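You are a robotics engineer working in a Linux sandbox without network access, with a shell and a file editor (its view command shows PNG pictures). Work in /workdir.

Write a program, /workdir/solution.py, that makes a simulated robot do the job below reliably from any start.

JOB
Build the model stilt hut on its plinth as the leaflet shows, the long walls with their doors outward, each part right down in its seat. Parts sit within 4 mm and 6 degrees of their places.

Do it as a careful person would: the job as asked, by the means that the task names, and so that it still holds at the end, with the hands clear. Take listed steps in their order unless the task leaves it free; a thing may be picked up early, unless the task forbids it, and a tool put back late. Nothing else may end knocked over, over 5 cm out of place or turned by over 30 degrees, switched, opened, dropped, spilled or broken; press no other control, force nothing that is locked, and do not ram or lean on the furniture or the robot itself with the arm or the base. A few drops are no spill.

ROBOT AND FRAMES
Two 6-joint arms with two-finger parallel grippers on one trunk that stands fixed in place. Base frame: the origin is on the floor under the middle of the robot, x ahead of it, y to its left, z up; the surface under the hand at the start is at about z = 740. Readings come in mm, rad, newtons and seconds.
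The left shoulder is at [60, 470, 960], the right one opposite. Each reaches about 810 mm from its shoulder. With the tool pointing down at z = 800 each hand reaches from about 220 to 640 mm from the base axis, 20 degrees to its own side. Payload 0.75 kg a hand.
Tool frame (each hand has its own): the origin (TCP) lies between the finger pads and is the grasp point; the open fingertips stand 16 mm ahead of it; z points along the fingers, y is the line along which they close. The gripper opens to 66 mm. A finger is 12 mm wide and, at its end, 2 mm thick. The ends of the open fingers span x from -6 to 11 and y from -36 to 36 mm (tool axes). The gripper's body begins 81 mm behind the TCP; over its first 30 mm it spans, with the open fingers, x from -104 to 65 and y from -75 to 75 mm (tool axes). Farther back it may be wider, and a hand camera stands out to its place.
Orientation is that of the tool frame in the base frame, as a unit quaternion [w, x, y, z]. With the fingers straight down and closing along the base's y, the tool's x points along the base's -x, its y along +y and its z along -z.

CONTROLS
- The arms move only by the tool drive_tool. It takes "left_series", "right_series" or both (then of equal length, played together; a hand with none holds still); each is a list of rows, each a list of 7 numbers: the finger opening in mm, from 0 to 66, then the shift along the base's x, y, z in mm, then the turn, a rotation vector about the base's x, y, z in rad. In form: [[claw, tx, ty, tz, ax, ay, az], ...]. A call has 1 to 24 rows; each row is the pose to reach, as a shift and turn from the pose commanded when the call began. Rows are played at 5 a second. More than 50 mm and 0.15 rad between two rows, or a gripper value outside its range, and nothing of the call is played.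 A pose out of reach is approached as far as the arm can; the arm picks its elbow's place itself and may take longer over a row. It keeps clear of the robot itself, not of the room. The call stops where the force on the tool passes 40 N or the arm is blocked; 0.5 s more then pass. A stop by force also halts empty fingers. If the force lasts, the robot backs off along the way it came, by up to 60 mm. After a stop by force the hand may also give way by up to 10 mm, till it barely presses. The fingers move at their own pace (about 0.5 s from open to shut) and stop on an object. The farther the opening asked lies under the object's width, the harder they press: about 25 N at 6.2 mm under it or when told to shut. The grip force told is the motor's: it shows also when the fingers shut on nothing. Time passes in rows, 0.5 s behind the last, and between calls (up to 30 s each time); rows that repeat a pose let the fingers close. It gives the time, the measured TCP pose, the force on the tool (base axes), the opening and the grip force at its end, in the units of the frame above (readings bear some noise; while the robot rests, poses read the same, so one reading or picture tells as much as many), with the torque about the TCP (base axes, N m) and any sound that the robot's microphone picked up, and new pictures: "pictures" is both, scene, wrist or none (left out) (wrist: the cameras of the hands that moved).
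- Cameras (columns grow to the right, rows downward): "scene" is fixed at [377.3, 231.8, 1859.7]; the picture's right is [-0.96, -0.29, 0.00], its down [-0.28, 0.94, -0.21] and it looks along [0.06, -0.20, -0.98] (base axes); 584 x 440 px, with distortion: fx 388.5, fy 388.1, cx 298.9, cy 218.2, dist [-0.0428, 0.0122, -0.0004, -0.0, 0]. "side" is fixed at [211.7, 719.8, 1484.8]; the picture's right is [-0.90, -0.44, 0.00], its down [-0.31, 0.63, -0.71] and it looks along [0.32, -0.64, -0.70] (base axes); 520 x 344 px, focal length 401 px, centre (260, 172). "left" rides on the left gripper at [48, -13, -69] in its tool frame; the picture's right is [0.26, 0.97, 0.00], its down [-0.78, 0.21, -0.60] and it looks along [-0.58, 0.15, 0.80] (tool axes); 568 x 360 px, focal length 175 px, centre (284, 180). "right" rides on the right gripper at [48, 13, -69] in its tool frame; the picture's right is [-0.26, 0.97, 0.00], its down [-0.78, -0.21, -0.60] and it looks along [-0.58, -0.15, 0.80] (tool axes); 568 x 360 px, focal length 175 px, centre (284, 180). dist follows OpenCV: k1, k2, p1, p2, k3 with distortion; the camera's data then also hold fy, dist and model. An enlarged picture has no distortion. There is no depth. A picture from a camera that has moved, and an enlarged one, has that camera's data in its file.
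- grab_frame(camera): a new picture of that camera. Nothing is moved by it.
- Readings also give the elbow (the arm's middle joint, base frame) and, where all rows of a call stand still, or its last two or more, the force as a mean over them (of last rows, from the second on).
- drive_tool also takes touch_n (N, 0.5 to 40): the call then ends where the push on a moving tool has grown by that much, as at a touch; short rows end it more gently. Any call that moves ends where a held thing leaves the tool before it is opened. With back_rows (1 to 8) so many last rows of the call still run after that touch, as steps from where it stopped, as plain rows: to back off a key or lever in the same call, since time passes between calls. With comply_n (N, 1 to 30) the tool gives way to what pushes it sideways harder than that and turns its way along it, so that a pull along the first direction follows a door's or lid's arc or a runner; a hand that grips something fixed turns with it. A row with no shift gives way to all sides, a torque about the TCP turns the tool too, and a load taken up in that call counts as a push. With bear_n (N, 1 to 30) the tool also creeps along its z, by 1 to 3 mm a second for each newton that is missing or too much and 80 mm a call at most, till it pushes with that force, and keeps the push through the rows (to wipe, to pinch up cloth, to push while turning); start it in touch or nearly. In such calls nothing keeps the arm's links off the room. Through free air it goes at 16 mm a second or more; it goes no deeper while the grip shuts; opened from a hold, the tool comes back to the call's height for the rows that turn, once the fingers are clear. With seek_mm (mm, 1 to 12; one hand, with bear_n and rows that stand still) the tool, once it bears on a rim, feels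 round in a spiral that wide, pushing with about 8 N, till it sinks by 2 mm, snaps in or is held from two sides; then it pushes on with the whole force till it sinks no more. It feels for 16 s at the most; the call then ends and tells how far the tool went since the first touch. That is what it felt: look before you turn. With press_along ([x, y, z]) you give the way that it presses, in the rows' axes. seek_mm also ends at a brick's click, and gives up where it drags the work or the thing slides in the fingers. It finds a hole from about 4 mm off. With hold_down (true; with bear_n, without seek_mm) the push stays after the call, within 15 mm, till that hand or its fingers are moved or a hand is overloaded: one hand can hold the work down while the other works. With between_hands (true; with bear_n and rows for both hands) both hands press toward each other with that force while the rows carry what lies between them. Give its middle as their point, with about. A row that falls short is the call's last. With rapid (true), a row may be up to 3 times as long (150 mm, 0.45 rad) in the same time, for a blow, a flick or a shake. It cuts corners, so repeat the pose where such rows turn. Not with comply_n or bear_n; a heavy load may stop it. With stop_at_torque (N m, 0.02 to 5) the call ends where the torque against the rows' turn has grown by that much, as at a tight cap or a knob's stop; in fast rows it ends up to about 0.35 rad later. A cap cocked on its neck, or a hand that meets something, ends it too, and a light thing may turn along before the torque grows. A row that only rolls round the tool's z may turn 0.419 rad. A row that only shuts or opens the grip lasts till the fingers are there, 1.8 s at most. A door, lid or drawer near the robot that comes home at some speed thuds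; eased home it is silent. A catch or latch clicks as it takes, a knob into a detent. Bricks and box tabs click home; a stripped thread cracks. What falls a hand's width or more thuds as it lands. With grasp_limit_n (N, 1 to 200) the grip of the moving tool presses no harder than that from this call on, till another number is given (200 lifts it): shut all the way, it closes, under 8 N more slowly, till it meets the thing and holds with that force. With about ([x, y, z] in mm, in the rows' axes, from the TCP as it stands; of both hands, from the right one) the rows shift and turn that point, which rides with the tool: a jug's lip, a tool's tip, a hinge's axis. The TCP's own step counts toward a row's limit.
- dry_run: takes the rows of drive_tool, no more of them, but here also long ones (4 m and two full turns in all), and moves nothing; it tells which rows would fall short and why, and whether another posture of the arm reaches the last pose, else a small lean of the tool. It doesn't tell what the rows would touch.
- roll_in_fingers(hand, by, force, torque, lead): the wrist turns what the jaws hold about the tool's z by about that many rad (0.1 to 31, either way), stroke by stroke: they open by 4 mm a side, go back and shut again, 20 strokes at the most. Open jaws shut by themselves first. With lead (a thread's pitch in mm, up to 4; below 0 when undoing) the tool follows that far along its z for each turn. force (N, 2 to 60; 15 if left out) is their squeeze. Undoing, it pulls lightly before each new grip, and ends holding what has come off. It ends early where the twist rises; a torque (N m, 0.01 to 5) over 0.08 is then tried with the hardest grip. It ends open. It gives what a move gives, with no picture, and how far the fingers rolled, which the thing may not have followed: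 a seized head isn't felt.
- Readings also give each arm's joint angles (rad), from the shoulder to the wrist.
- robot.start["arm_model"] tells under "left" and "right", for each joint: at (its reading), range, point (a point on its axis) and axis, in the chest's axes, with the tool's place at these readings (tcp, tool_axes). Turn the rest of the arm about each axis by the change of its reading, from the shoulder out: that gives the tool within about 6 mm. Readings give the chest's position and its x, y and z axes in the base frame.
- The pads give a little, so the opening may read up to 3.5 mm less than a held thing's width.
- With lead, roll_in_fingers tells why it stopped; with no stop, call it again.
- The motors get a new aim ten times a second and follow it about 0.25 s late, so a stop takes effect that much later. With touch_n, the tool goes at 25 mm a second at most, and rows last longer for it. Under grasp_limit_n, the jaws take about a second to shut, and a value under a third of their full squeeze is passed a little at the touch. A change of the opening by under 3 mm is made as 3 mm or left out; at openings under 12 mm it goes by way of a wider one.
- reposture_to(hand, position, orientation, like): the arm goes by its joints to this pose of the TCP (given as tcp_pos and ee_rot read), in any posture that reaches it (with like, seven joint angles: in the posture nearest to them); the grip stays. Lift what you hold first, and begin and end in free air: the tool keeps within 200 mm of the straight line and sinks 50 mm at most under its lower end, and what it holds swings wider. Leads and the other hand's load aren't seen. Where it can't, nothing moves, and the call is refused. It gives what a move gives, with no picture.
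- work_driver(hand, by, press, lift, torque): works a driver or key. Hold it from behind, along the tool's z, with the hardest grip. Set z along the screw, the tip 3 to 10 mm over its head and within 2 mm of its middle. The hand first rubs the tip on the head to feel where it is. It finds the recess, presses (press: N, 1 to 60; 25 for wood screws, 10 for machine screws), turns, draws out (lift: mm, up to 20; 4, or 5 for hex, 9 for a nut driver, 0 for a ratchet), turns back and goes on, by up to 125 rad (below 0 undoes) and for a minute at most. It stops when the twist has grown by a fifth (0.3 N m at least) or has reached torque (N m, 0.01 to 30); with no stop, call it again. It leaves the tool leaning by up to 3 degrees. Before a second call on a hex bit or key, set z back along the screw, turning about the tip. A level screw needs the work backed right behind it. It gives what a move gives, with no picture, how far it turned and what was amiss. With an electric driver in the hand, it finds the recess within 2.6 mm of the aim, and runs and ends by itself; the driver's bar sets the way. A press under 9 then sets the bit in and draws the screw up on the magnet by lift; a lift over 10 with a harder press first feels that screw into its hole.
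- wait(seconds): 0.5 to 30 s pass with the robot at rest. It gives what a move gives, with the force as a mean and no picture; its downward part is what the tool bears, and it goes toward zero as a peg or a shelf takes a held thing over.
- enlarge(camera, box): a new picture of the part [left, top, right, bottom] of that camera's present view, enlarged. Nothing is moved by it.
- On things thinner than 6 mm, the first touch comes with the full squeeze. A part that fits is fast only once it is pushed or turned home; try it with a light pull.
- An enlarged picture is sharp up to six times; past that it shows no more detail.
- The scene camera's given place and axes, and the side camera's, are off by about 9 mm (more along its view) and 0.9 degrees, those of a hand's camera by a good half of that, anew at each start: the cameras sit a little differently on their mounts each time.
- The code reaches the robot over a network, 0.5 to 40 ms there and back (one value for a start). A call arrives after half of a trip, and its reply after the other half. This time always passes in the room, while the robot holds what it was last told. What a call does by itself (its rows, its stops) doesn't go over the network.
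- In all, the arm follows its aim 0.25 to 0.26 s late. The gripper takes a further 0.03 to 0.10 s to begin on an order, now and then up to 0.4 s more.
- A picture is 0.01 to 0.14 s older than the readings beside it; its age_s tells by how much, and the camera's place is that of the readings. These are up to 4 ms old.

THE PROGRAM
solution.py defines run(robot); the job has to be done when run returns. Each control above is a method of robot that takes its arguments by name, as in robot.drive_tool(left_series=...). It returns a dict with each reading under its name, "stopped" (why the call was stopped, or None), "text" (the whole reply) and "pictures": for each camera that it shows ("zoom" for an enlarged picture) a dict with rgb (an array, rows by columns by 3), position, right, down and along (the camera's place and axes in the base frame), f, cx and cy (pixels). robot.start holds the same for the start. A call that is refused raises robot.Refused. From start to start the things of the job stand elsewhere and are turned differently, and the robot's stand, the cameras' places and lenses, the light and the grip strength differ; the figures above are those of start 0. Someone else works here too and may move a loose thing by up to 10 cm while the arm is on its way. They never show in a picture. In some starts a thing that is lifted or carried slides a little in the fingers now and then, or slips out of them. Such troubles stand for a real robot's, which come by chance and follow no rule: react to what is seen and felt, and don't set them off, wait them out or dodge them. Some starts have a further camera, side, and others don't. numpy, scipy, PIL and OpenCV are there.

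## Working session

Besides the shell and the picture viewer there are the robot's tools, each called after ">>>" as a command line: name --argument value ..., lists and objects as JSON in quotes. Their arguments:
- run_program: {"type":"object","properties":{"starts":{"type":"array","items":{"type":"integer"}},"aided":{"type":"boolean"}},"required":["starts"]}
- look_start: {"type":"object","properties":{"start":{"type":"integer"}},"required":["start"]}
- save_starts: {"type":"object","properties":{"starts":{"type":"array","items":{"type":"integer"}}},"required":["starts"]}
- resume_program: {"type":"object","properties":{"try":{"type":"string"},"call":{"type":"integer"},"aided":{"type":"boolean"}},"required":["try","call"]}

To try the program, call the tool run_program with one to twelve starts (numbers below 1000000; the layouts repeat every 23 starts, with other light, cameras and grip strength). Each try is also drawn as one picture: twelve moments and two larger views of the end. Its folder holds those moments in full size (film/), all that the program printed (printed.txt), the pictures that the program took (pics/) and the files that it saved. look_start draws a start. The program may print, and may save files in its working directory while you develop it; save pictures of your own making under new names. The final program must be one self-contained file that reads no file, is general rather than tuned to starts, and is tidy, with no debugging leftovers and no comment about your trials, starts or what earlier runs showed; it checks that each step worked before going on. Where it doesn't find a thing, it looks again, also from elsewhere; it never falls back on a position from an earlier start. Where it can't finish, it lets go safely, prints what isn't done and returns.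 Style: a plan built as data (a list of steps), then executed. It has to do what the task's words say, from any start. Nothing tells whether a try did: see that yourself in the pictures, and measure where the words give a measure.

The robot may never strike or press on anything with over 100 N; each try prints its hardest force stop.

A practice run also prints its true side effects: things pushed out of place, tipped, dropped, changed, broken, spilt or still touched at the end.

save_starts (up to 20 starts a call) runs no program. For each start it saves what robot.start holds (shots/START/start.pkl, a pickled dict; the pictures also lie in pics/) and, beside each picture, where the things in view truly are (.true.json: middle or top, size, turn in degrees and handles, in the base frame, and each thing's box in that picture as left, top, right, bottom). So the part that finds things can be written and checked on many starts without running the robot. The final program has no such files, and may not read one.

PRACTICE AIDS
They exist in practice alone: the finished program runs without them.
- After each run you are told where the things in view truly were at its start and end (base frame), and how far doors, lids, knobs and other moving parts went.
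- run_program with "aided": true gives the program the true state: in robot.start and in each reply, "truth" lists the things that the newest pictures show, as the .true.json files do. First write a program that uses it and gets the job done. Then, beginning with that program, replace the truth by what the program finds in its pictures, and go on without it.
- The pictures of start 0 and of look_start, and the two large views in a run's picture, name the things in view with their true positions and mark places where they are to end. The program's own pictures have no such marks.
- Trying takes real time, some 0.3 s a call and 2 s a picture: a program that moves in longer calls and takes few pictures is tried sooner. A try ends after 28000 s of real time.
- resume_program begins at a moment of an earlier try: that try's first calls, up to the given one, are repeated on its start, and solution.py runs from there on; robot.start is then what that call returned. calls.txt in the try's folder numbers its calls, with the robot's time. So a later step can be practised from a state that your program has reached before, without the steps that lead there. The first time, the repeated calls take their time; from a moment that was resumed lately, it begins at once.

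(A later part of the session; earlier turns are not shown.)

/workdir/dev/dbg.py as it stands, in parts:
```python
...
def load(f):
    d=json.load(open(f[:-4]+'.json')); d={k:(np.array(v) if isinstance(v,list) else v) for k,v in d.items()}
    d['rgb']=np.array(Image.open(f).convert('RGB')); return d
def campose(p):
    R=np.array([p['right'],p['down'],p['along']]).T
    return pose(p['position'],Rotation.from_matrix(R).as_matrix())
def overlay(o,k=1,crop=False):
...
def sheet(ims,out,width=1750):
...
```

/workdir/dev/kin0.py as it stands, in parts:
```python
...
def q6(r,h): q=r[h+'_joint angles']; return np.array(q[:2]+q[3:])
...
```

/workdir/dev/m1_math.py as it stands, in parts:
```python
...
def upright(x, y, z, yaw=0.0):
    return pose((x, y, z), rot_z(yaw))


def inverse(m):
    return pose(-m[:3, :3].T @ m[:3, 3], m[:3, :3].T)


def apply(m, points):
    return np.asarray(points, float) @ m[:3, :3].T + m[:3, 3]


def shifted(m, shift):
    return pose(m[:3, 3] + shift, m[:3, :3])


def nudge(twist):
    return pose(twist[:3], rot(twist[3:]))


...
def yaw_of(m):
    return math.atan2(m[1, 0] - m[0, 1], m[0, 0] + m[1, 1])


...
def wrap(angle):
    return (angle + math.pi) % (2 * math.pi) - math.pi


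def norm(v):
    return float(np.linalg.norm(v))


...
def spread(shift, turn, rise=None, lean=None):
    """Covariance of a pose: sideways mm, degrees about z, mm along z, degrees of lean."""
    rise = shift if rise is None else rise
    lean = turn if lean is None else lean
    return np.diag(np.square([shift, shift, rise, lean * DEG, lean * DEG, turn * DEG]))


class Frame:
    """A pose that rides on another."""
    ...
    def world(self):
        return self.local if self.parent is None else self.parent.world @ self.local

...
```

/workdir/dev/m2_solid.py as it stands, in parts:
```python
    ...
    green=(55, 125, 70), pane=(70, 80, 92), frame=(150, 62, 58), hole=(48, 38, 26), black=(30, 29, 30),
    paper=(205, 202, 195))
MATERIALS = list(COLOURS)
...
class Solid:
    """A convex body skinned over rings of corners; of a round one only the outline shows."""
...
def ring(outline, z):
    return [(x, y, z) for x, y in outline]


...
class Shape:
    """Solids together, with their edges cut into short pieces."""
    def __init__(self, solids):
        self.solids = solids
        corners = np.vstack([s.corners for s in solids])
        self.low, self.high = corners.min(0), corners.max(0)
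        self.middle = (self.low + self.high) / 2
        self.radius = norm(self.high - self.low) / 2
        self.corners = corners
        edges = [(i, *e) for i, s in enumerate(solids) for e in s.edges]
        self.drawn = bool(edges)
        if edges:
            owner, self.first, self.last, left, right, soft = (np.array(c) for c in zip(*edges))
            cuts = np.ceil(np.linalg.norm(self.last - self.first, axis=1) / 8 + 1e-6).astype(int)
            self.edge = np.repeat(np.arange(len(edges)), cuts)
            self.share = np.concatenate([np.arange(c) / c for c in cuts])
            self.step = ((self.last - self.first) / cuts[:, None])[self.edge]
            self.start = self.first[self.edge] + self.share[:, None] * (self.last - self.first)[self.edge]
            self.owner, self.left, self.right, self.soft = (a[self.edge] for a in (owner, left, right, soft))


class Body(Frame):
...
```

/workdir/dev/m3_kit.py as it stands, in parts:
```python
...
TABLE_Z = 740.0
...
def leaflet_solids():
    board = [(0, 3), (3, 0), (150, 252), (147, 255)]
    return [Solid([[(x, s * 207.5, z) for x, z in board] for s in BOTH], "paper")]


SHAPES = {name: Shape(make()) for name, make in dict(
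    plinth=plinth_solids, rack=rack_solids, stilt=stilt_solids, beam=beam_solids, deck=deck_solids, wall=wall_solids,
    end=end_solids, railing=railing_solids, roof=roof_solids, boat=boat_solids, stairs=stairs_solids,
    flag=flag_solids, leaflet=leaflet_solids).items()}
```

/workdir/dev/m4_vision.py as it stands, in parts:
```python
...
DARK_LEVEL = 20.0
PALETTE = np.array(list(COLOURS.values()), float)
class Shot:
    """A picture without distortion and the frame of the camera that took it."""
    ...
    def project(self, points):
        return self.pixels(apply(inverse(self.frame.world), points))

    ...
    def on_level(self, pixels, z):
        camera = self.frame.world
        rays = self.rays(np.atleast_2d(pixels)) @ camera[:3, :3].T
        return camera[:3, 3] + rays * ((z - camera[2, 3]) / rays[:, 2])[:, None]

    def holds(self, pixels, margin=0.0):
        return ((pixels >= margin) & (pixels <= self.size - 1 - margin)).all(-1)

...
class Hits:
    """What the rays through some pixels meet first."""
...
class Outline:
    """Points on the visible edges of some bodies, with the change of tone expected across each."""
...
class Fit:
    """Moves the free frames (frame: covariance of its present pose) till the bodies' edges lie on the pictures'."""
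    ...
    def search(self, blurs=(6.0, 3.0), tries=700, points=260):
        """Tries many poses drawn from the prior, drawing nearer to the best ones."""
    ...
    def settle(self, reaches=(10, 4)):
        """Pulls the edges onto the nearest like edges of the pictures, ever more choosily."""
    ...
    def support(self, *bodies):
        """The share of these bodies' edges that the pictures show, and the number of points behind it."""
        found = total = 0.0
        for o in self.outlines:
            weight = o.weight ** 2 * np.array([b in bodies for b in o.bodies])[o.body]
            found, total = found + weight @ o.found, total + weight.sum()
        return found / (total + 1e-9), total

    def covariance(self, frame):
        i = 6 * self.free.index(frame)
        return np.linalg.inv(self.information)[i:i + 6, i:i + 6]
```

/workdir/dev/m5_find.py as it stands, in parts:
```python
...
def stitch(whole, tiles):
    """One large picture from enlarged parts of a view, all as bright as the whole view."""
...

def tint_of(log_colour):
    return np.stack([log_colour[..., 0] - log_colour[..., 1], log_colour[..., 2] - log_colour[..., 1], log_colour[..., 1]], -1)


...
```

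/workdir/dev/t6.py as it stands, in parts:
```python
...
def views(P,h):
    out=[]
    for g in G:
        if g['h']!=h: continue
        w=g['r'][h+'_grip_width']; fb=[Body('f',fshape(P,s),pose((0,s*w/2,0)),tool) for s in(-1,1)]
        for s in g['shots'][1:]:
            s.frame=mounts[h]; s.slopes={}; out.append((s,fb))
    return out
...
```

View /workdir/v/a.png

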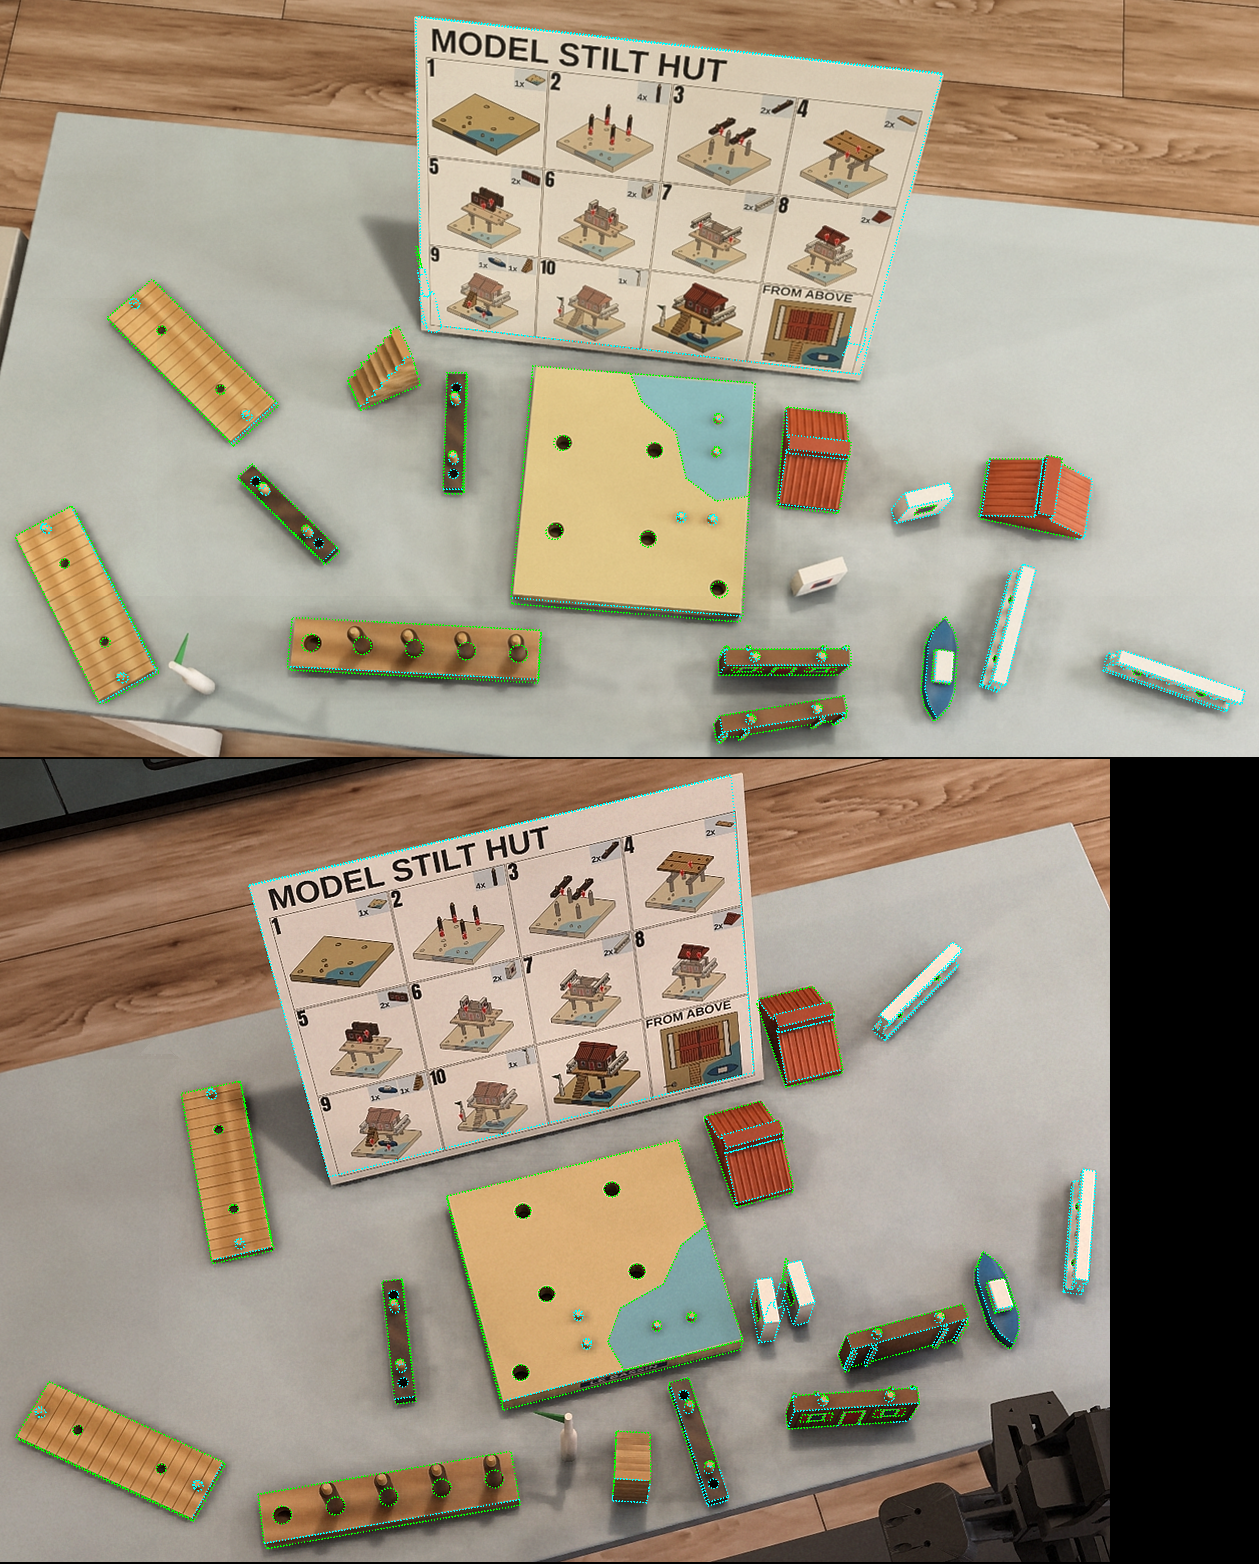

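```bash
cd /workdir; python3 - <<'EOF'
s=open('dev/m5_find.py').read()
a=s.index('def tint_of')
s=s[:a]+'''def tint_of(colour):
    """Redness, blueness and brightness, as logarithms."""
    log = np.log(np.asarray(colour, np.float32) + DARK_LEVEL)
    return np.stack([log[..., 0] - log[..., 1], log[..., 2] - log[..., 1], log[..., 1]], -1)


class Tints:
    """How much each pixel of a shot looks like each material, from -1 to 1, judged against the table's colour."""

    def __init__(self, shot, distance):
        self.shot, self.maps = shot, {}
        per_mm = shot.f / distance
        self.step = max(1, round(per_mm * 1.6))
        tint = tint_of(cv2.resize(shot.rgb, None, fx=1 / self.step, fy=1 / self.step, interpolation=cv2.INTER_AREA))
        spots = shot.project([(x, y, TABLE_Z) for x in range(330, 780, 10) for y in range(-480, 480, 10)])
        samples = tint[self.cells(spots[shot.holds(spots, 4)], tint.shape)]
        samples = samples[(abs(samples[:, :2] - tint_of(PALETTE[0])[:2]).max(1) < 0.13) & (samples[:, 2] > 4.3)]
        self.tint = tint - (np.median(samples, axis=0) if len(samples) else tint_of(PALETTE[0]))
        bare = (self.misfit(0, 0.035, 0.3, 0.15) < 4).astype(np.float32)
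        soften = lambda image: cv2.blur(cv2.blur(image, (31, 31)), (31, 31))
        self.tint -= soften(self.tint * bare[..., None]) / (soften(bare)[..., None] + 0.05)
        self.unlike_table = self.misfit(0, 0.025, 0.6, 0.05)
        self.open = np.ones(tint.shape[:2], np.float32)

    def cells(self, pixels, shape):
        cells = np.rint((pixels + 0.5) / self.step - 0.5).astype(int)
        return np.clip(cells[..., 1], 0, shape[0] - 1), np.clip(cells[..., 0], 0, shape[1] - 1)

    def misfit(self, material, width, shade, shine):
        own = tint_of(PALETTE[material]) - tint_of(PALETTE[0])
        gap = self.tint - own
        width = width + 0.2 * norm(own[:2])
        too_far = np.maximum(0, np.maximum(gap[..., 2] - shine, -gap[..., 2] - shade))
        return (gap[..., 0] ** 2 + gap[..., 1] ** 2) / width ** 2 + (too_far / 0.06) ** 2

    def likeness(self, material):
        if material not in self.maps:
            misfit = self.misfit(material, 0.05, 0.75, 0.2)
            self.maps[material] = np.clip(np.minimum(1.2 - misfit / 4, (self.unlike_table - misfit - 1) / 3), -1, 1)
        return self.maps[material]

    def cover(self, bodies):
        """Leaves out the pixels that these bodies account for."""
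        self.open[:] = 1
        for body in bodies:
            view = inverse(self.shot.frame.world) @ body.world
            for solid in body.shape.solids:
                corners = apply(view, solid.corners)
                if corners[:, 2].min() > 5:
                    cells = np.rint((self.shot.pixels(corners) + 0.5) / self.step - 0.5).astype(np.int32)
                    cv2.fillConvexPoly(self.open, cv2.convexHull(cells), 0)

    def read(self, materials, pixels):
        """Likeness at pixels (tries x points x 2) to the material of each point; 0 where nothing can be told."""
        rows, columns = self.cells(pixels, self.tint.shape)
        out = np.zeros(rows.shape, np.float32)
        for material in np.unique(materials):
            some = materials == material
            out[:, some] = self.likeness(material)[rows[:, some], columns[:, some]]
        return out * self.open[rows, columns] * self.shot.holds(pixels)

    def table_outline(self):
        """The corners of the table top, from the largest patch of its colour."""
        bare = cv2.morphologyEx((self.unlike_table < 6).astype(np.uint8), cv2.MORPH_OPEN, np.ones((5, 5)))
        _, labels, stats, _ = cv2.connectedComponentsWithStats(bare, connectivity=4)
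        rows, columns = np.nonzero(labels == 1 + stats[1:, cv2.CC_STAT_AREA].argmax())
        points = self.shot.on_level((np.c_[columns, rows] + 0.5) * self.step - 0.5, TABLE_Z)[:, :2]
        return cv2.boxPoints(cv2.minAreaRect(points.astype(np.float32)))


class Stamp:
    """The pixels that a body covers in a shot and those just round it, with their materials."""

    def __init__(self, shot, body, others=(), count=500):
        self.anchor = shot.project(apply(body.world, body.shape.middle))
        corners = shot.project(apply(body.world, body.shape.corners))
        low, high = corners.min(0), corners.max(0)
        pitch = math.sqrt(cv2.contourArea(cv2.convexHull(corners.astype(np.float32))) / count * 2.5) + 1e-3
        pitch = max(pitch, (high - low).max() / 60)
        grid = np.stack(np.meshgrid(*(np.arange(a - 2.2 * pitch, b + 2.2 * pitch, pitch) for a, b in zip(low, high))), -1)
        pixels = grid.reshape(-1, 2)
        alone = Hits(shot, [body], pixels)
        hits = Hits(shot, [body] + [o for o in others if o is not body], pixels) if others else alone
        inside = (hits.body == 0) & (shot.holds(pixels) if others else True)
        self.in_view = inside.sum() / ((alone.body == 0).sum() + 1e-9)
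        self.materials = hits.material[inside]
        counts = np.bincount(self.materials, minlength=1)
        self.main, self.weights = counts.argmax(), 1 / np.sqrt(counts[self.materials] + 0.1 * counts.max())
        round_it = cv2.dilate(inside.reshape(grid.shape[:2]).astype(np.uint8), np.ones((3, 3))).ravel() > 0
        self.inner, self.outer = pixels[inside] - self.anchor, pixels[round_it & (hits.material <= 0)] - self.anchor

    def scores(self, tints, anchors):
        """How well the colours fit with the body's middle at these pixels."""
        inner = tints.read(self.materials, anchors[:, None] + self.inner)
        outer = tints.read(np.full(len(self.outer), self.main), anchors[:, None] + self.outer)
        return inner @ self.weights / (self.weights.sum() + 1e-9) - np.maximum(outer, 0).sum(1) / (len(self.outer) + 1e-9)


def likely_poses(tints, kind, rests, spots, count):
    """The poses whose colours fit best, of a thing in any of these resting poses with its middle over any of these spots."""
    shot, shape, found = tints.shot, SHAPES[kind], []
    areas = np.bincount([s.material for s in shape.solids], [s.radius ** 2 for s in shape.solids])
    materials = np.flatnonzero(areas > 0.15 * areas.max())
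    for rest in rests:
        middle = apply(rest, shape.middle)
        points = np.c_[spots, np.full(len(spots), middle[2])]
        anchors = shot.project(points)
        near = anchors[:, None] + 2.5 * tints.step * np.array([(0, 0), (1, 0), (-1, 0), (0, 1), (0, -1)])
        hopeful = np.max([tints.read(np.full(5, m), near).max(1) for m in materials], axis=0) > 0.3
        hopeful |= kind == "flag" and np.max([tints.read(np.full(5, m), 4 * near - 3 * anchors[:, None]).max(1) for m in materials], 0) > 0.3
        points, anchors = points[hopeful], anchors[hopeful]
        blocks = np.unique(points[:, :2] // 130, axis=0, return_inverse=True)[1].ravel()
        turns = int(np.clip(2 * math.pi * norm(np.ptp(apply(rest, shape.corners), axis=0)[:2]) / 16, 16, 48)) // 4 * 4
        needed = turns // 2 if kind in TWOFOLD and rest[2, 2] > 0.99 else turns
        for block, turn in itertools.product(np.unique(blocks), range(needed)):
            rows = np.flatnonzero(blocks == block)
            centred = upright(0, 0, 0, 2 * math.pi * turn / turns) @ shifted(rest, -middle)
            stamp = Stamp(shot, Body(kind, shape, shifted(centred, points[rows].mean(0))), count=250)
            scores = stamp.scores(tints, anchors[rows])
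            found += [(scores[i], shifted(centred, points[rows[i]])) for i in np.argsort(-scores)[:12] if scores[i] > 0.1]
    found.sort(key=lambda item: -item[0])
    kept = []
    for score, place in found:
        rivals = [other for other in kept if norm(apply(other, shape.middle) - apply(place, shape.middle)) < 0.4 * shape.radius]
        if len(rivals) < 4 and all(norm(other[:3, :3] - place[:3, :3]) > 0.7 for other in rivals):
            kept.append(place)
            if len(kept) == count:
                break
    return kept
'''
open('dev/m5_find.py','w').write(s)
s=open('dev/m3_kit.py').read()
s+='TWOFOLD = {"rack", "stilt", "beam", "deck", "end", "railing", "roof", "boat"}\n'
s=s.replace("[(0, 3), (3, 0), (150, 252), (147, 255)]","[(0, 2.5), (3, 0.5), (153, 259), (150, 261)]").replace("207.5","212")
open('dev/m3_kit.py','w').write(s)
EOF
cat > dev/t11.py <<'EOF'
from dbg import *
from m5_find import *
import time,sys
np.set_printoptions(suppress=True,precision=2)
N=dict(plinth=1,leaflet=1,rack=1,deck=2,roof=2,beam=2,wall=2,stairs=1,boat=1,railing=2,end=2,flag=1)
ims=[]
for d in sorted(glob.glob('runs/007_*'))[int(sys.argv[1]):int(sys.argv[2])]:
    V=pickle.load(open(d+'/views.pkl','rb')); P=V[0]['pics']; cam=Frame(campose(P[0]))
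    s=Shot(stitch(P[0],P[1:]),cam); T=Tints(s,norm(cam.world[:3,3]-(500,0,740))); B=[]
    ol=T.table_outline(); print(d,ol.round().tolist())
    table=Body('table',Shape([Solid([ring(ol,720),ring(ol,740)],'table')]),np.eye(4)); t00=time.time()
    for k,n in N.items():
        t0=time.time(); st=8 if k in('leaflet','plinth') else 4
        spots=np.array([(x,y) for x in range(200,900,st) for y in range(-740,740,st)],float)
        so=table.shape.solids[0]; spots=spots[(np.c_[spots,np.full(len(spots),730)]@so.normals.T-so.offsets).max(1)<5]
        T.cover(B); C=likely_poses(T,k,[upright(0,0,740)],spots,4+3*n); t1=time.time(); R=[]
        for M in C:
            b=Body(k,SHAPES[k],M); 
            f=Fit([(s,[b])],{b:spread(4,6,.01,.01)},B+[table]).search((3.,),300,150).settle((6,3))
            st=Stamp(s,b,B+[table]); R.append((f.support(b)[0],float(st.scores(T,st.anchor[None])[0]),st.in_view,b))
        R.sort(key=lambda r:-r[0]-r[1])
        K=[];txt=''
        for r in R:
            dup=[o for o in K if norm(r[3].world[:3,3]-o.world[:3,3])<15]
            if dup and abs(wrap(yaw_of(dup[0].world)-yaw_of(r[3].world)))<.2: continue
            if len(K)<n and not dup: K.append(r[3]); txt+=' %.2f+%.2f'%r[:2]
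            elif txt.count('(')<1: txt+=' (%.2f+%.2f v%.1f %s)'%(*r[:3],'dup' if dup else '')
        B+=K; print('  ',k,txt,end=';')
        if k in('plinth','roof','flag'): Fit([(s,[b for b in B if b.name!='leaflet'])],{cam:spread(7,.6),**{b:spread(15,2,.05,.05) for b in B}},B+[table]).settle((6,3,3))
    print(time.time()-t00); pickle.dump((cam.local,[(b.name,b.local) for b in B]),open(d+'/survey.pkl','wb'))
    o=Outline(s,B,[table],3); ims.append(cv2.resize(overlay(o,1,True),None,fx=.7,fy=.7,interpolation=cv2.INTER_AREA))
sheet(ims,'v/a%s.png'%sys.argv[1],1900)
EOF
python3 dev/t11.py 0 3 > v/l1.txt & python3 dev/t11.py 3 6; wait; cat v/l1.txt
```

```text
runs/007_start19 [[261.0, 478.0], [278.0, -728.0], [879.0, -719.0], [863.0, 486.0]]
   plinth  0.79+0.86 (0.12+0.20 v1.0 );   leaflet  0.71+0.63 (0.43+0.28 v1.0 );   rack  0.90+0.79 (0.63+0.38 v1.0 );   deck  0.96+0.96 (0.95+0.96 v1.0 dup) 0.98+0.92;   roof  0.96+0.87 0.95+0.73 (0.29+0.34 v1.0 dup);   beam  0.97+0.55 0.80+0.49;   wall  0.89+0.67 0.83+0.72 (0.67+0.51 v1.0 dup);   stairs  0.87+0.94 (0.47+0.47 v1.0 );   boat ;   railing  0.83+0.80 0.77+0.74 (0.59+0.36 v1.0 );   end  0.94+0.55 0.86+0.48 (0.56+0.25 v1.0 );   flag  0.88+0.51 (0.26+0.28 v1.0 dup);18.15633749961853
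runs/007_start2 [[344.0, -572.0], [937.0, -574.0], [942.0, 620.0], [349.0, 623.0]]
   plinth  0.92+0.88 (0.15+0.31 v1.0 );   leaflet  0.73+0.62 (0.51+0.29 v1.0 );   rack  0.92+0.86 (0.63+0.40 v1.0 );   deck  0.98+0.89 (0.98+0.88 v0.9 dup) 0.94+0.90;   roof  0.97+0.83 (0.96+0.83 v1.0 dup) 0.97+0.74;   beam  0.96+0.79 0.96+0.76 (0.52+0.07 v1.0 );   wall  0.88+0.86 0.88+0.71 (0.63+0.53 v1.0 dup);   stairs  0.80+0.93 (0.42+0.47 v1.0 dup);   boat  0.96+0.71;   railing  1.00+0.78 0.97+0.76 (0.92+0.66 v0.4 );   end  0.86+0.61 0.91+0.46 (0.92+0.45 v1.0 );   flag  0.83+0.58 (0.43+0.38 v1.0 dup);14.493437051773071
runs/007_start8 [[256.0, 492.0], [267.0, -715.0], [861.0, -710.0], [851.0, 497.0]]
   plinth  0.88+0.86 (0.11+0.19 v1.0 );   leaflet  0.77+0.49 (0.33+0.31 v1.0 );   rack  0.74+0.80 (0.34+0.21 v1.0 );   deck  0.93+0.92 0.94+0.82 (0.94+0.79 v1.0 dup);   roof  0.95+0.95 0.94+0.95 (0.30+0.42 v1.0 dup);   beam  0.92+0.84 0.98+0.77 (0.53+0.21 v1.0 );   wall  0.81+0.71 0.79+0.65 (0.68+0.58 v1.0 dup);   stairs  0.80+0.93 (0.49+0.49 v1.0 dup);   boat ;   railing  0.98+0.84 0.86+0.86 (0.86+0.68 v0.4 );   end  0.93+0.54 0.86+0.58 (0.79+0.52 v0.6 );   flag  0.82+0.33 (0.56+0.39 v0.4 );17.72060751914978
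runs/007_start12 [[256.0, -672.0], [1010.0, -678.0], [1020.0, 504.0], [266.0, 510.0]]
   plinth  0.63+0.91 (0.39+-0.02 v1.0 dup);   leaflet  0.26+0.20 (0.44+-0.11 v1.0 );   rack  0.86+0.74 (0.57+0.32 v1.0 );   deck  0.96+0.99 0.89+0.86 (0.66+0.59 v0.9 );   roof  0.94+0.94 0.98+0.78 (0.97+0.78 v1.0 dup);   beam  0.97+0.84 0.98+0.67 (0.70+0.14 v1.0 );   wall  0.82+0.84 0.79+0.80 (0.42+0.36 v1.0 );   stairs  0.77+0.88 (0.57+0.48 v1.0 );   boat  0.98+0.66;   railing  0.80+0.87 0.77+0.79 (0.48+0.32 v1.0 );   end  0.88+0.46 0.87+0.44 (0.50+0.42 v1.0 );   flag  0.89+0.61 (0.60+0.35 v1.0 dup);23.940287113189697
runs/007_start14 [[245.0, 536.0], [256.0, -664.0], [1002.0, -658.0], [991.0, 543.0]]
   plinth  0.90+0.92 (0.14+0.32 v1.0 dup);   leaflet  0.48+0.32 (0.61+0.04 v1.0 );   rack  0.79+0.85 (0.54+0.43 v1.0 );   deck  0.96+0.97 0.97+0.92 (0.97+0.92 v1.0 dup);   roof  0.96+0.92 0.93+0.87 (0.32+0.41 v1.0 dup);   beam  0.98+0.66 0.48+0.20 (0.45+0.19 v1.0 );   wall  0.91+0.71 0.72+0.74 (0.49+0.30 v1.0 );   stairs  0.94+0.79 (0.71+0.44 v1.0 );   boat ;   railing  0.88+0.67 0.82+0.60 (0.49+0.37 v1.0 );   end  0.79+0.35 0.84+0.30 (0.59+0.45 v1.0 );   flag  0.81+0.53 (0.30+0.29 v1.0 dup);23.278702974319458
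runs/007_start16 [[223.0, -552.0], [824.0, -559.0], [838.0, 629.0], [237.0, 636.0]]
   plinth  0.69+0.87 (0.30+-0.09 v1.0 dup);   leaflet  0.32+0.35 (0.37+0.14 v0.9 );   rack  0.85+0.77 (0.57+0.36 v1.0 );   deck  0.96+0.91 0.98+0.87 (0.98+0.87 v1.0 dup);   roof  0.97+0.94 0.95+0.87 (0.46+0.17 v1.0 );   beam  0.99+0.80 0.94+0.73 (0.72+0.32 v1.0 );   wall  0.86+0.84 0.90+0.62 (0.71+0.49 v1.0 dup);   stairs  0.77+0.92 (0.35+0.58 v1.0 dup);   boat  0.93+0.64;   railing  0.86+0.76 0.75+0.85 (0.55+0.55 v1.0 );   end  0.93+0.52 0.64+0.35 (0.39+0.33 v1.0 );   flag  0.15+0.14;19.60562229156494
```

```bash
cd /workdir; cat > dev/t12.py <<'EOF'
from dbg import *
from m5_find import *
ims=[]
for d in ['runs/007_start14','runs/007_start16']:
    V=pickle.load(open(d+'/views.pkl','rb')); P=V[0]['pics']; cam=Frame(campose(P[0]))
    s=Shot(stitch(P[0],P[1:]),cam); T=Tints(s,norm(cam.world[:3,3]-(500,0,740)))
    c=(s.project([(x,y,740) for x in(230,800) for y in(-600,600)])/T.step).astype(int); lo=np.maximum(c.min(0),0); hi=c.max(0)
    cr=lambda a:a[lo[1]:hi[1],lo[0]:hi[0]]
    ims.append(cr(cv2.resize(s.rgb,T.tint.shape[1::-1],interpolation=cv2.INTER_AREA)))
    ims.append(cr((np.stack([T.likeness(MATERIALS.index(m)) for m in('white','dark','blue')],-1)*127+127).astype(np.uint8)))
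sheet(ims,'v/a.png',1900)
EOF
python3 dev/t12.py
```

```text
(no output)
```

View /workdir/v/a.png

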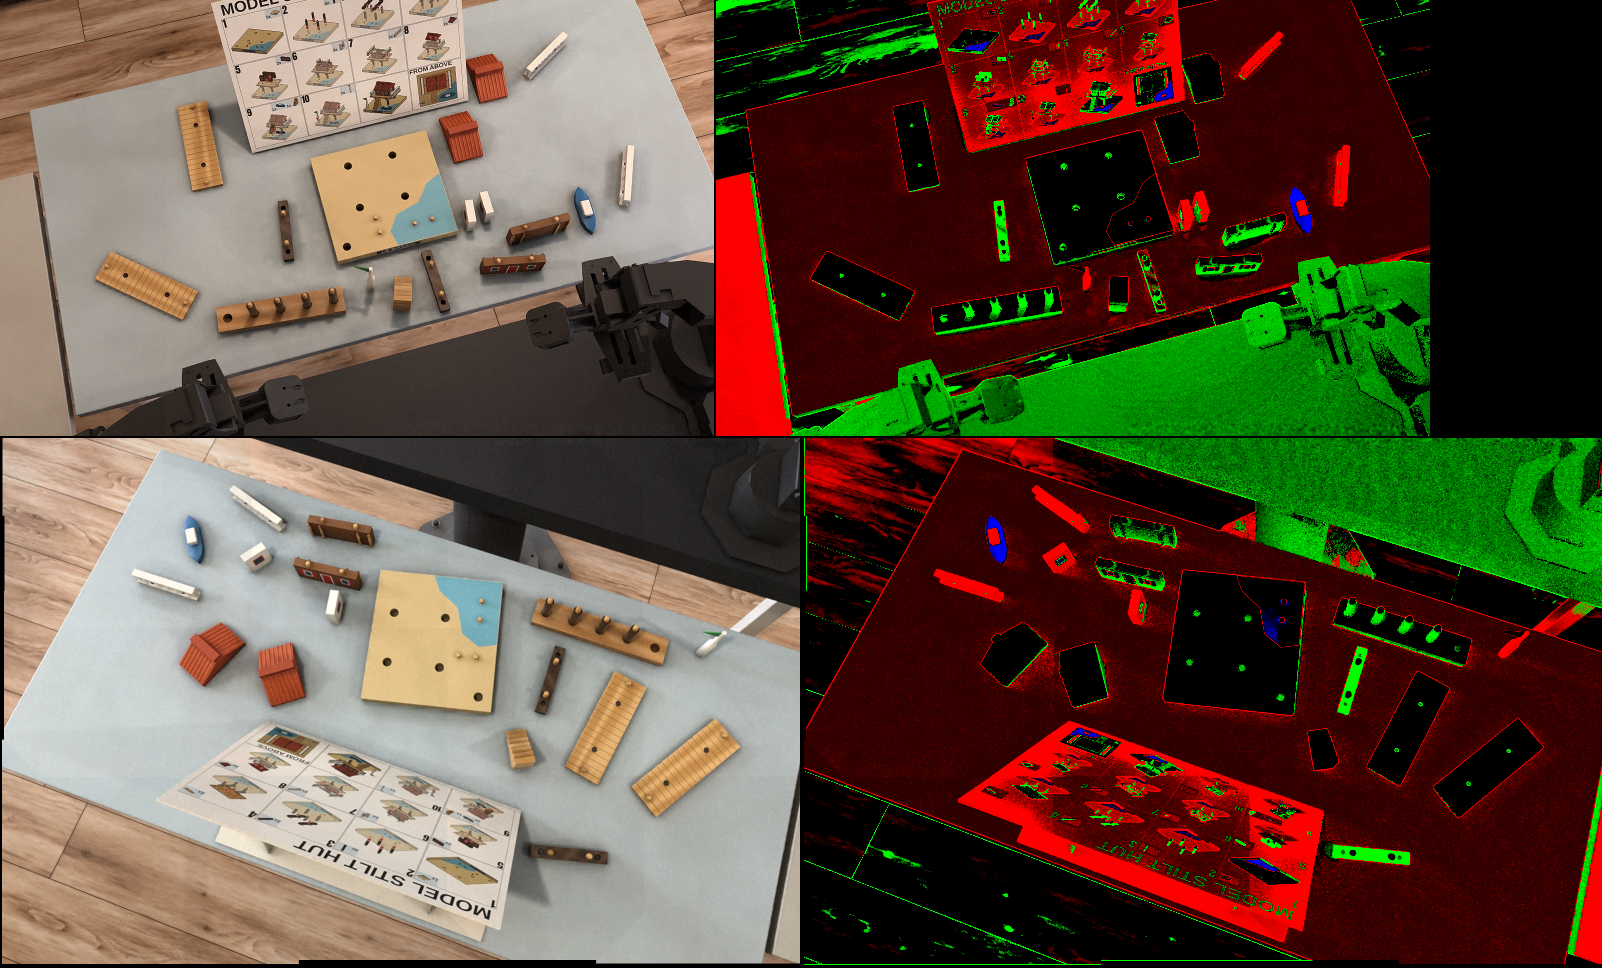

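```bash
cd /workdir; python3 - <<'EOF'
s=open('dev/m5_find.py').read()
a=s.index('        spots = shot.project([(x, y, TABLE_Z)'); b=s.index('        self.unlike_table')
s=s[:a]+'''        spots = shot.project([(x, y, TABLE_Z) for x in range(320, 800, 10) for y in range(-520, 520, 10)])
        cells = self.cells(spots[shot.holds(spots, 4)], tint.shape)
        v, u = np.indices(tint.shape[:2], np.float32) / tint.shape[1] - 0.4
        terms = np.stack([np.ones_like(u), u, v, u * u, u * v, v * v], -1)
        samples, at, trend = tint[cells], terms[cells], np.zeros((6, 3))
        greyish = (abs(samples[:, :2] - tint_of(PALETTE[0])[:2]).max(1) < 0.13) & (samples[:, 2] > 4.3)
        level = np.median(samples[greyish], axis=0) if greyish.any() else tint_of(PALETTE[0])
        for width in (0.05, 0.035, 0.025, 0.02):
            weight = np.exp(-0.5 * np.square((samples - level - at @ trend) / (width, width, 4 * width)).sum(1))[:, None]
            trend = np.linalg.solve(at.T @ (weight * at) + 0.1 * np.eye(6), at.T @ (weight * (samples - level)))
        self.tint = tint - level - terms @ trend.astype(np.float32)
'''+s[b:]
s=s.replace("        per_mm = shot.f / distance\n        self.step = max(1, round(per_mm * 1.6))","        self.step = max(1, round(1.6 * shot.f / distance))")
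s=s.replace("self.misfit(material, 0.05, 0.75, 0.2)","self.misfit(material, 0.05, 0.75, 0.2 if PALETTE[material, 1] > 100 else 0.4)")
s=s.replace("self.anchor = shot.project(apply(body.world, body.shape.middle))","self.anchor = shot.project(apply(body.world, body.shape.core))")
s=s.replace("middle = apply(rest, shape.middle)","middle = apply(rest, shape.core)")
a=s.index('        near = anchors[:, None]'); b=s.index('        points, anchors = points[hopeful]')
s=s[:a]+'''        hopeful = (promise[tints.cells(anchors, promise.shape)] > 0.4) & shot.holds(anchors)
'''+s[b:]
a=s.index('    areas = np.bincount'); b=s.index('    for rest in rests')
s=s[:a]+'''    promise = cv2.dilate(cv2.blur(tints.likeness(shape.solids[0].material) * tints.open, (3, 3)), np.ones((11, 11)))
'''+s[b:]
s=s.replace("apply(other, shape.middle) - apply(place, shape.middle)","apply(other, shape.core) - apply(place, shape.core)")
s=s.replace("(self.unlike_table < 6).astype(np.uint8), cv2.MORPH_OPEN, np.ones((5, 5)))","(self.unlike_table < 3).astype(np.uint8), cv2.MORPH_OPEN, np.ones((3, 3)))")
open('dev/m5_find.py','w').write(s)
s=open('dev/m2_solid.py').read()
s=s.replace("        self.corners = corners\n","        self.corners, self.core = corners, solids[0].middle\n").replace("paper=(205, 202, 195)","paper=(190, 187, 180)")
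open('dev/m2_solid.py','w').write(s)
EOF
python3 dev/t11.py 0 3 > v/l1.txt & python3 dev/t11.py 3 6; wait; cat v/l1.txt
```

```text
runs/007_start19 [[262.0, 476.0], [278.0, -727.0], [879.0, -719.0], [863.0, 484.0]]
   plinth  0.79+0.87 (0.12+0.20 v1.0 );   leaflet  0.71+0.65 (0.44+0.44 v1.0 );   rack  0.90+0.91;   deck  0.96+0.96 (0.95+0.96 v1.0 dup) 0.98+0.92;   roof  0.96+0.97 0.95+0.90 (0.35+0.47 v1.0 dup);   beam  0.97+0.76 0.81+0.79 (0.58+0.20 v1.0 );   wall  0.90+0.72 0.83+0.67 (0.67+0.55 v1.0 dup);   stairs  0.86+0.94 (0.50+0.47 v1.0 );   boat  0.96+0.64;   railing  0.83+0.81 0.77+0.61 (0.61+0.41 v1.0 );   end  0.93+0.34 0.81+0.34 (0.42+0.26 v1.0 );   flag  0.88+0.49 (0.32+0.21 v1.0 dup);16.562893629074097
runs/007_start2 [[346.0, -572.0], [937.0, -574.0], [942.0, 620.0], [351.0, 623.0]]
   plinth  0.92+0.94 (0.15+0.30 v1.0 );   leaflet  0.51+0.58 (0.51+0.32 v1.0 );   rack  0.92+0.81 (0.63+0.39 v1.0 );   deck  0.97+0.92 (0.97+0.93 v0.9 dup) 0.94+0.91;   roof  0.97+0.96 (0.96+0.96 v1.0 dup) 0.97+0.94;   beam  0.96+0.80 0.96+0.79 (0.54+0.17 v1.0 );   wall  0.88+0.87 0.88+0.74 (0.62+0.55 v1.0 dup);   stairs  0.81+0.92 (0.42+0.47 v1.0 dup);   boat  0.96+0.70;   railing  1.00+0.77 0.96+0.74 (0.98+0.70 v1.0 );   end  0.91+0.44 0.92+0.41 (0.87+0.31 v1.0 dup);   flag  0.83+0.62 (0.75+0.41 v0.3 );14.343539953231812
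runs/007_start8 [[257.0, 492.0], [267.0, -714.0], [861.0, -709.0], [850.0, 497.0]]
   plinth  0.88+0.88 (0.11+0.18 v1.0 );   leaflet  0.77+0.51 (0.30+0.33 v1.0 );   rack  0.75+0.82 (0.49+0.39 v1.0 );   deck  0.93+0.92 0.94+0.82 (0.94+0.80 v1.0 dup);   roof  0.95+0.96 0.94+0.95 (0.30+0.42 v1.0 dup);   beam  0.98+0.82 0.92+0.86 (0.56+0.37 v1.0 );   wall  0.81+0.74 0.79+0.63 (0.68+0.61 v1.0 dup);   stairs  0.81+0.93 (0.46+0.42 v1.0 dup);   boat  0.95+0.77;   railing  0.99+0.86 0.85+0.86 (0.85+0.62 v0.3 );   end  0.86+0.58 0.93+0.46 (0.77+0.47 v0.4 );   flag  0.82+0.34 (0.49+0.45 v0.4 );19.18732976913452
runs/007_start12 [[280.0, -671.0], [866.0, -677.0], [877.0, 504.0], [292.0, 510.0]]
   plinth  0.65+0.88 (0.39+-0.02 v1.0 dup);   leaflet  0.80+0.60 (0.28+0.17 v1.0 );   rack  0.86+0.91 (0.57+0.47 v1.0 );   deck  0.96+0.99 0.90+0.90;   roof  0.98+0.95 (0.97+0.95 v1.0 dup) 0.94+0.97;   beam  0.97+0.84 0.98+0.78 (0.67+0.26 v1.0 );   wall  0.83+0.82 0.79+0.78 (0.65+0.46 v1.0 dup);   stairs  0.75+0.89 (0.55+0.49 v1.0 );   boat  0.97+0.67 (0.98+0.66 v1.0 dup);   railing  0.76+0.81 0.80+0.73 (0.55+0.53 v1.0 dup);   end  0.87+0.47 0.87+0.40 (0.66+0.36 v1.0 );   flag  0.89+0.57 (0.59+0.31 v1.0 dup);15.136752128601074
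runs/007_start14 [[248.0, 537.0], [257.0, -663.0], [856.0, -659.0], [848.0, 541.0]]
   plinth  0.90+0.92 (0.14+0.33 v1.0 dup);   leaflet  0.85+0.59 (0.49+0.32 v1.0 );   rack  0.79+0.89 (0.54+0.45 v1.0 );   deck  0.96+0.97 0.97+0.92 (0.97+0.92 v1.0 dup);   roof  0.96+0.94 0.95+0.84 (0.41+0.36 v0.8 dup);   beam  0.98+0.74 0.97+0.73 (0.60+0.34 v1.0 );   wall  0.91+0.62 0.72+0.67 (0.44+0.29 v1.0 );   stairs  0.90+0.81 (0.63+0.49 v1.0 dup);   boat  0.96+0.59 (0.96+0.58 v1.0 dup);   railing  0.88+0.61 0.82+0.48 (0.65+0.32 v1.0 );   end  0.84+0.33 0.76+0.31 (0.49+0.13 v1.0 );   flag  0.82+0.49 (0.23+0.27 v1.0 dup);18.298656940460205
runs/007_start16 [[234.0, -552.0], [824.0, -559.0], [838.0, 629.0], [248.0, 636.0]]
   plinth  0.69+0.92 (0.50+0.00 v1.0 dup);   leaflet  0.63+0.31 (0.43+0.44 v1.0 );   rack  0.85+0.76 (0.57+0.37 v1.0 );   deck  0.96+0.94 0.98+0.88 (0.97+0.89 v1.0 dup);   roof  0.95+0.95 0.98+0.90 (0.35+0.57 v1.0 dup);   beam  0.99+0.85 0.94+0.76 (0.73+0.39 v0.7 );   wall  0.86+0.73 0.90+0.60 (0.71+0.42 v1.0 dup);   stairs  0.77+0.93 (0.35+0.57 v1.0 dup);   boat  0.93+0.62;   railing  0.86+0.75 0.74+0.81 (0.55+0.53 v1.0 );   end  0.94+0.36 0.63+0.38 (0.50+0.41 v1.0 );   flag  0.53+-0.20 (0.31+-0.00 v1.0 );19.208112478256226
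```

```bash
cd /workdir; cat > dev/t13.py <<'EOF'
from dbg import *
from m5_find import *
np.set_printoptions(suppress=True,precision=2)
# refine leaflet corners by fitting four edge bodies separately
ims=[]
for d in sorted(glob.glob('runs/007_*')):
    V=pickle.load(open(d+'/views.pkl','rb')); P=V[0]['pics']; c,L=pickle.load(open(d+'/survey.pkl','rb')); cam=Frame(c)
    s=Shot(stitch(P[0],P[1:]),cam); B=[Body(n,SHAPES[n],m) for n,m in L]
    lf=B[1]; o=Outline(s,[lf],[],3); im=overlay(o,1,False)
    for pt in [(0,-212,2.5),(0,212,2.5),(150,-212,261),(150,212,261)]:
        p=s.project(apply(lf.world,pt)).astype(int); ims.append(cv2.resize(cv2.getRectSubPix(im,(70,70),(int(p[0]),int(p[1]))),None,fx=3,fy=3))
    print(d,lf.world[:2,3],yaw_of(lf.world)/DEG,[ (b.world[:2,3],yaw_of(b.world)/DEG) for b in B if b.name=='flag'])
sheet(ims,'v/a.png',1700)
EOF
python3 dev/t13.py
```

```text
runs/007_start12 [689.57 -95.93] -1.3225897530872486 [(array([330.4 , 264.39]), 171.48354229158042)]
runs/007_start14 [646.66 -54.4 ] 0.46374724507075044 [(array([333.1 ,   9.32]), -117.27059642544214)]
runs/007_start16 [650.33  44.58] -0.6159511418294659 [(array([ 528.12, -221.96]), 70.72058826323489)]
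runs/007_start19 [ 672.2  -109.19] 0.6318401163299547 [(array([ 328.49, -124.67]), -148.03051007943202)]
runs/007_start2 [708.15  17.67] 2.1817123383421126 [(array([424.29,  79.2 ]), 19.367230390915335)]
runs/007_start8 [ 666.4  -103.58] 0.2979923828201572 [(array([418.19, 172.39]), 56.29423404341969)]
```

View /workdir/v/a.png

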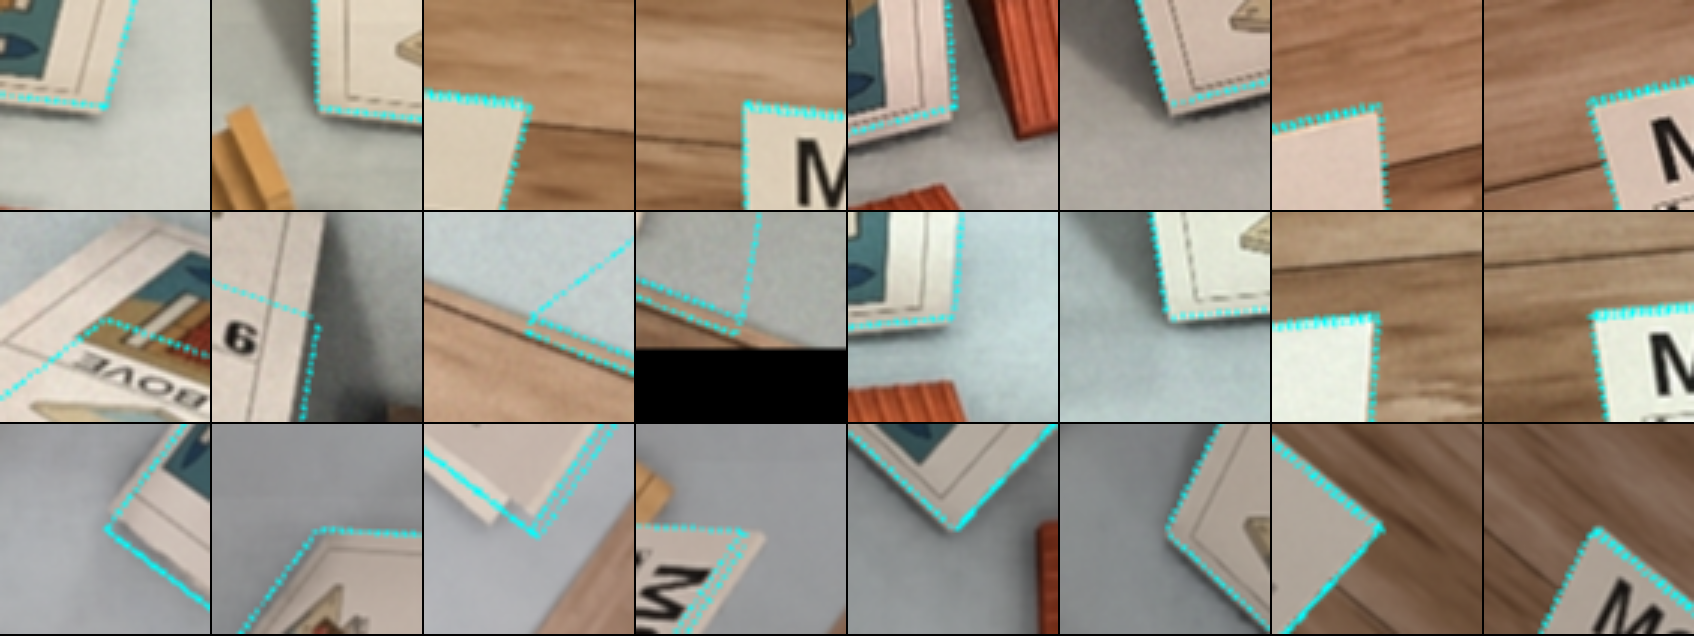

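```bash
cd /workdir; cat > dev/t14.py <<'EOF'
from dbg import *
from m5_find import *
import kin0
np.set_printoptions(suppress=True,precision=2,linewidth=170)
out={}
for d in sorted(glob.glob('runs/007_*')):
    V=pickle.load(open(d+'/views.pkl','rb')); c,L=pickle.load(open(d+'/survey.pkl','rb'))
    B=[Body(n,SHAPES[n],m) for n,m in L if n not in('leaflet','flag')]
    table=Body('table',Shape([box(250,850,-650,650,720,740,'table')]),np.eye(4)); R=[]
    for v in V[1:]:
        if v['name']=='finger' and v['r'][v['h']+'_grip_width']<60: continue
        p=v['pics'][0]; best=None
        for t in range(6):
            cam=Frame(campose(p)@nudge(np.random.randn(6)*[8,8,8,.04,.04,.04]*(t>0))); s=Shot(p,cam)
            f=Fit([(s,B)],{cam:spread(12,3)},[table]).search((8.,5.,3.)).settle((10,4,3)); su=f.support(*B)
            if best is None or su[0]>best[0][0]: best=(su,cam.local,f.covariance(cam))
            if su[0]>.65: break
        R.append(dict(h=v['h'],q=kin0.q6(v['r'],v['h']),cmd=v['cmd'],cam=best[1],cov=best[2],su=best[0],read=campose(p)))
    print(d,np.array([r['su'][0] for r in R]),np.sqrt(np.median([np.diag(r['cov']) for r in R],0))*[1,1,1,57,57,57]); out[d]=R
pickle.dump(out,open('v/looks.pkl','wb'))
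EOF
python3 dev/t14.py
```

```text
runs/007_start12 [0.62 0.78 0.79 0.51 0.63 0.82 0.65 0.72 0.87 0.78 0.78 0.85 0.82 0.77 0.73 0.72 0.83 0.81 0.82 0.76] [0.85 1.03 0.55 0.19 0.13 0.11]
runs/007_start14 [0.8  0.96 0.75 0.74 0.67 0.78 0.74 0.66 0.74 0.78 0.66 0.72 0.73 0.8  0.73 0.82 0.59 0.63 0.73 0.6 ] [0.94 0.94 0.52 0.19 0.15 0.11]
runs/007_start16 [0.76 0.88 0.72 0.75 0.78 0.74 0.72 0.77 0.81 0.78 0.62 0.71 0.57 0.64 0.73 0.69 0.79 0.72 0.74 0.75] [0.87 1.   0.52 0.21 0.16 0.11]
runs/007_start19 [0.65 0.82 0.87 0.84 0.72 0.76 0.92 0.62 0.68 0.89 0.65 0.85 0.81 0.89 0.84 0.72 0.79 0.71 0.79 0.7 ] [0.97 0.99 0.55 0.22 0.15 0.12]
runs/007_start2 [0.64 0.73 0.68 0.65 0.77 0.71 0.82 0.76 0.7  0.61 0.78 0.6  0.77 0.96 0.73 0.89 0.71 0.82 0.74 0.58] [1.02 1.06 0.73 0.18 0.17 0.13]
runs/007_start8 [0.56 0.77 0.57 0.85 0.71 0.79 0.96 0.96 0.57 0.8  0.78 0.72 0.82 0.84 0.81 0.73 0.77 0.84 0.77 0.87] [0.94 0.93 0.53 0.17 0.16 0.12]
```

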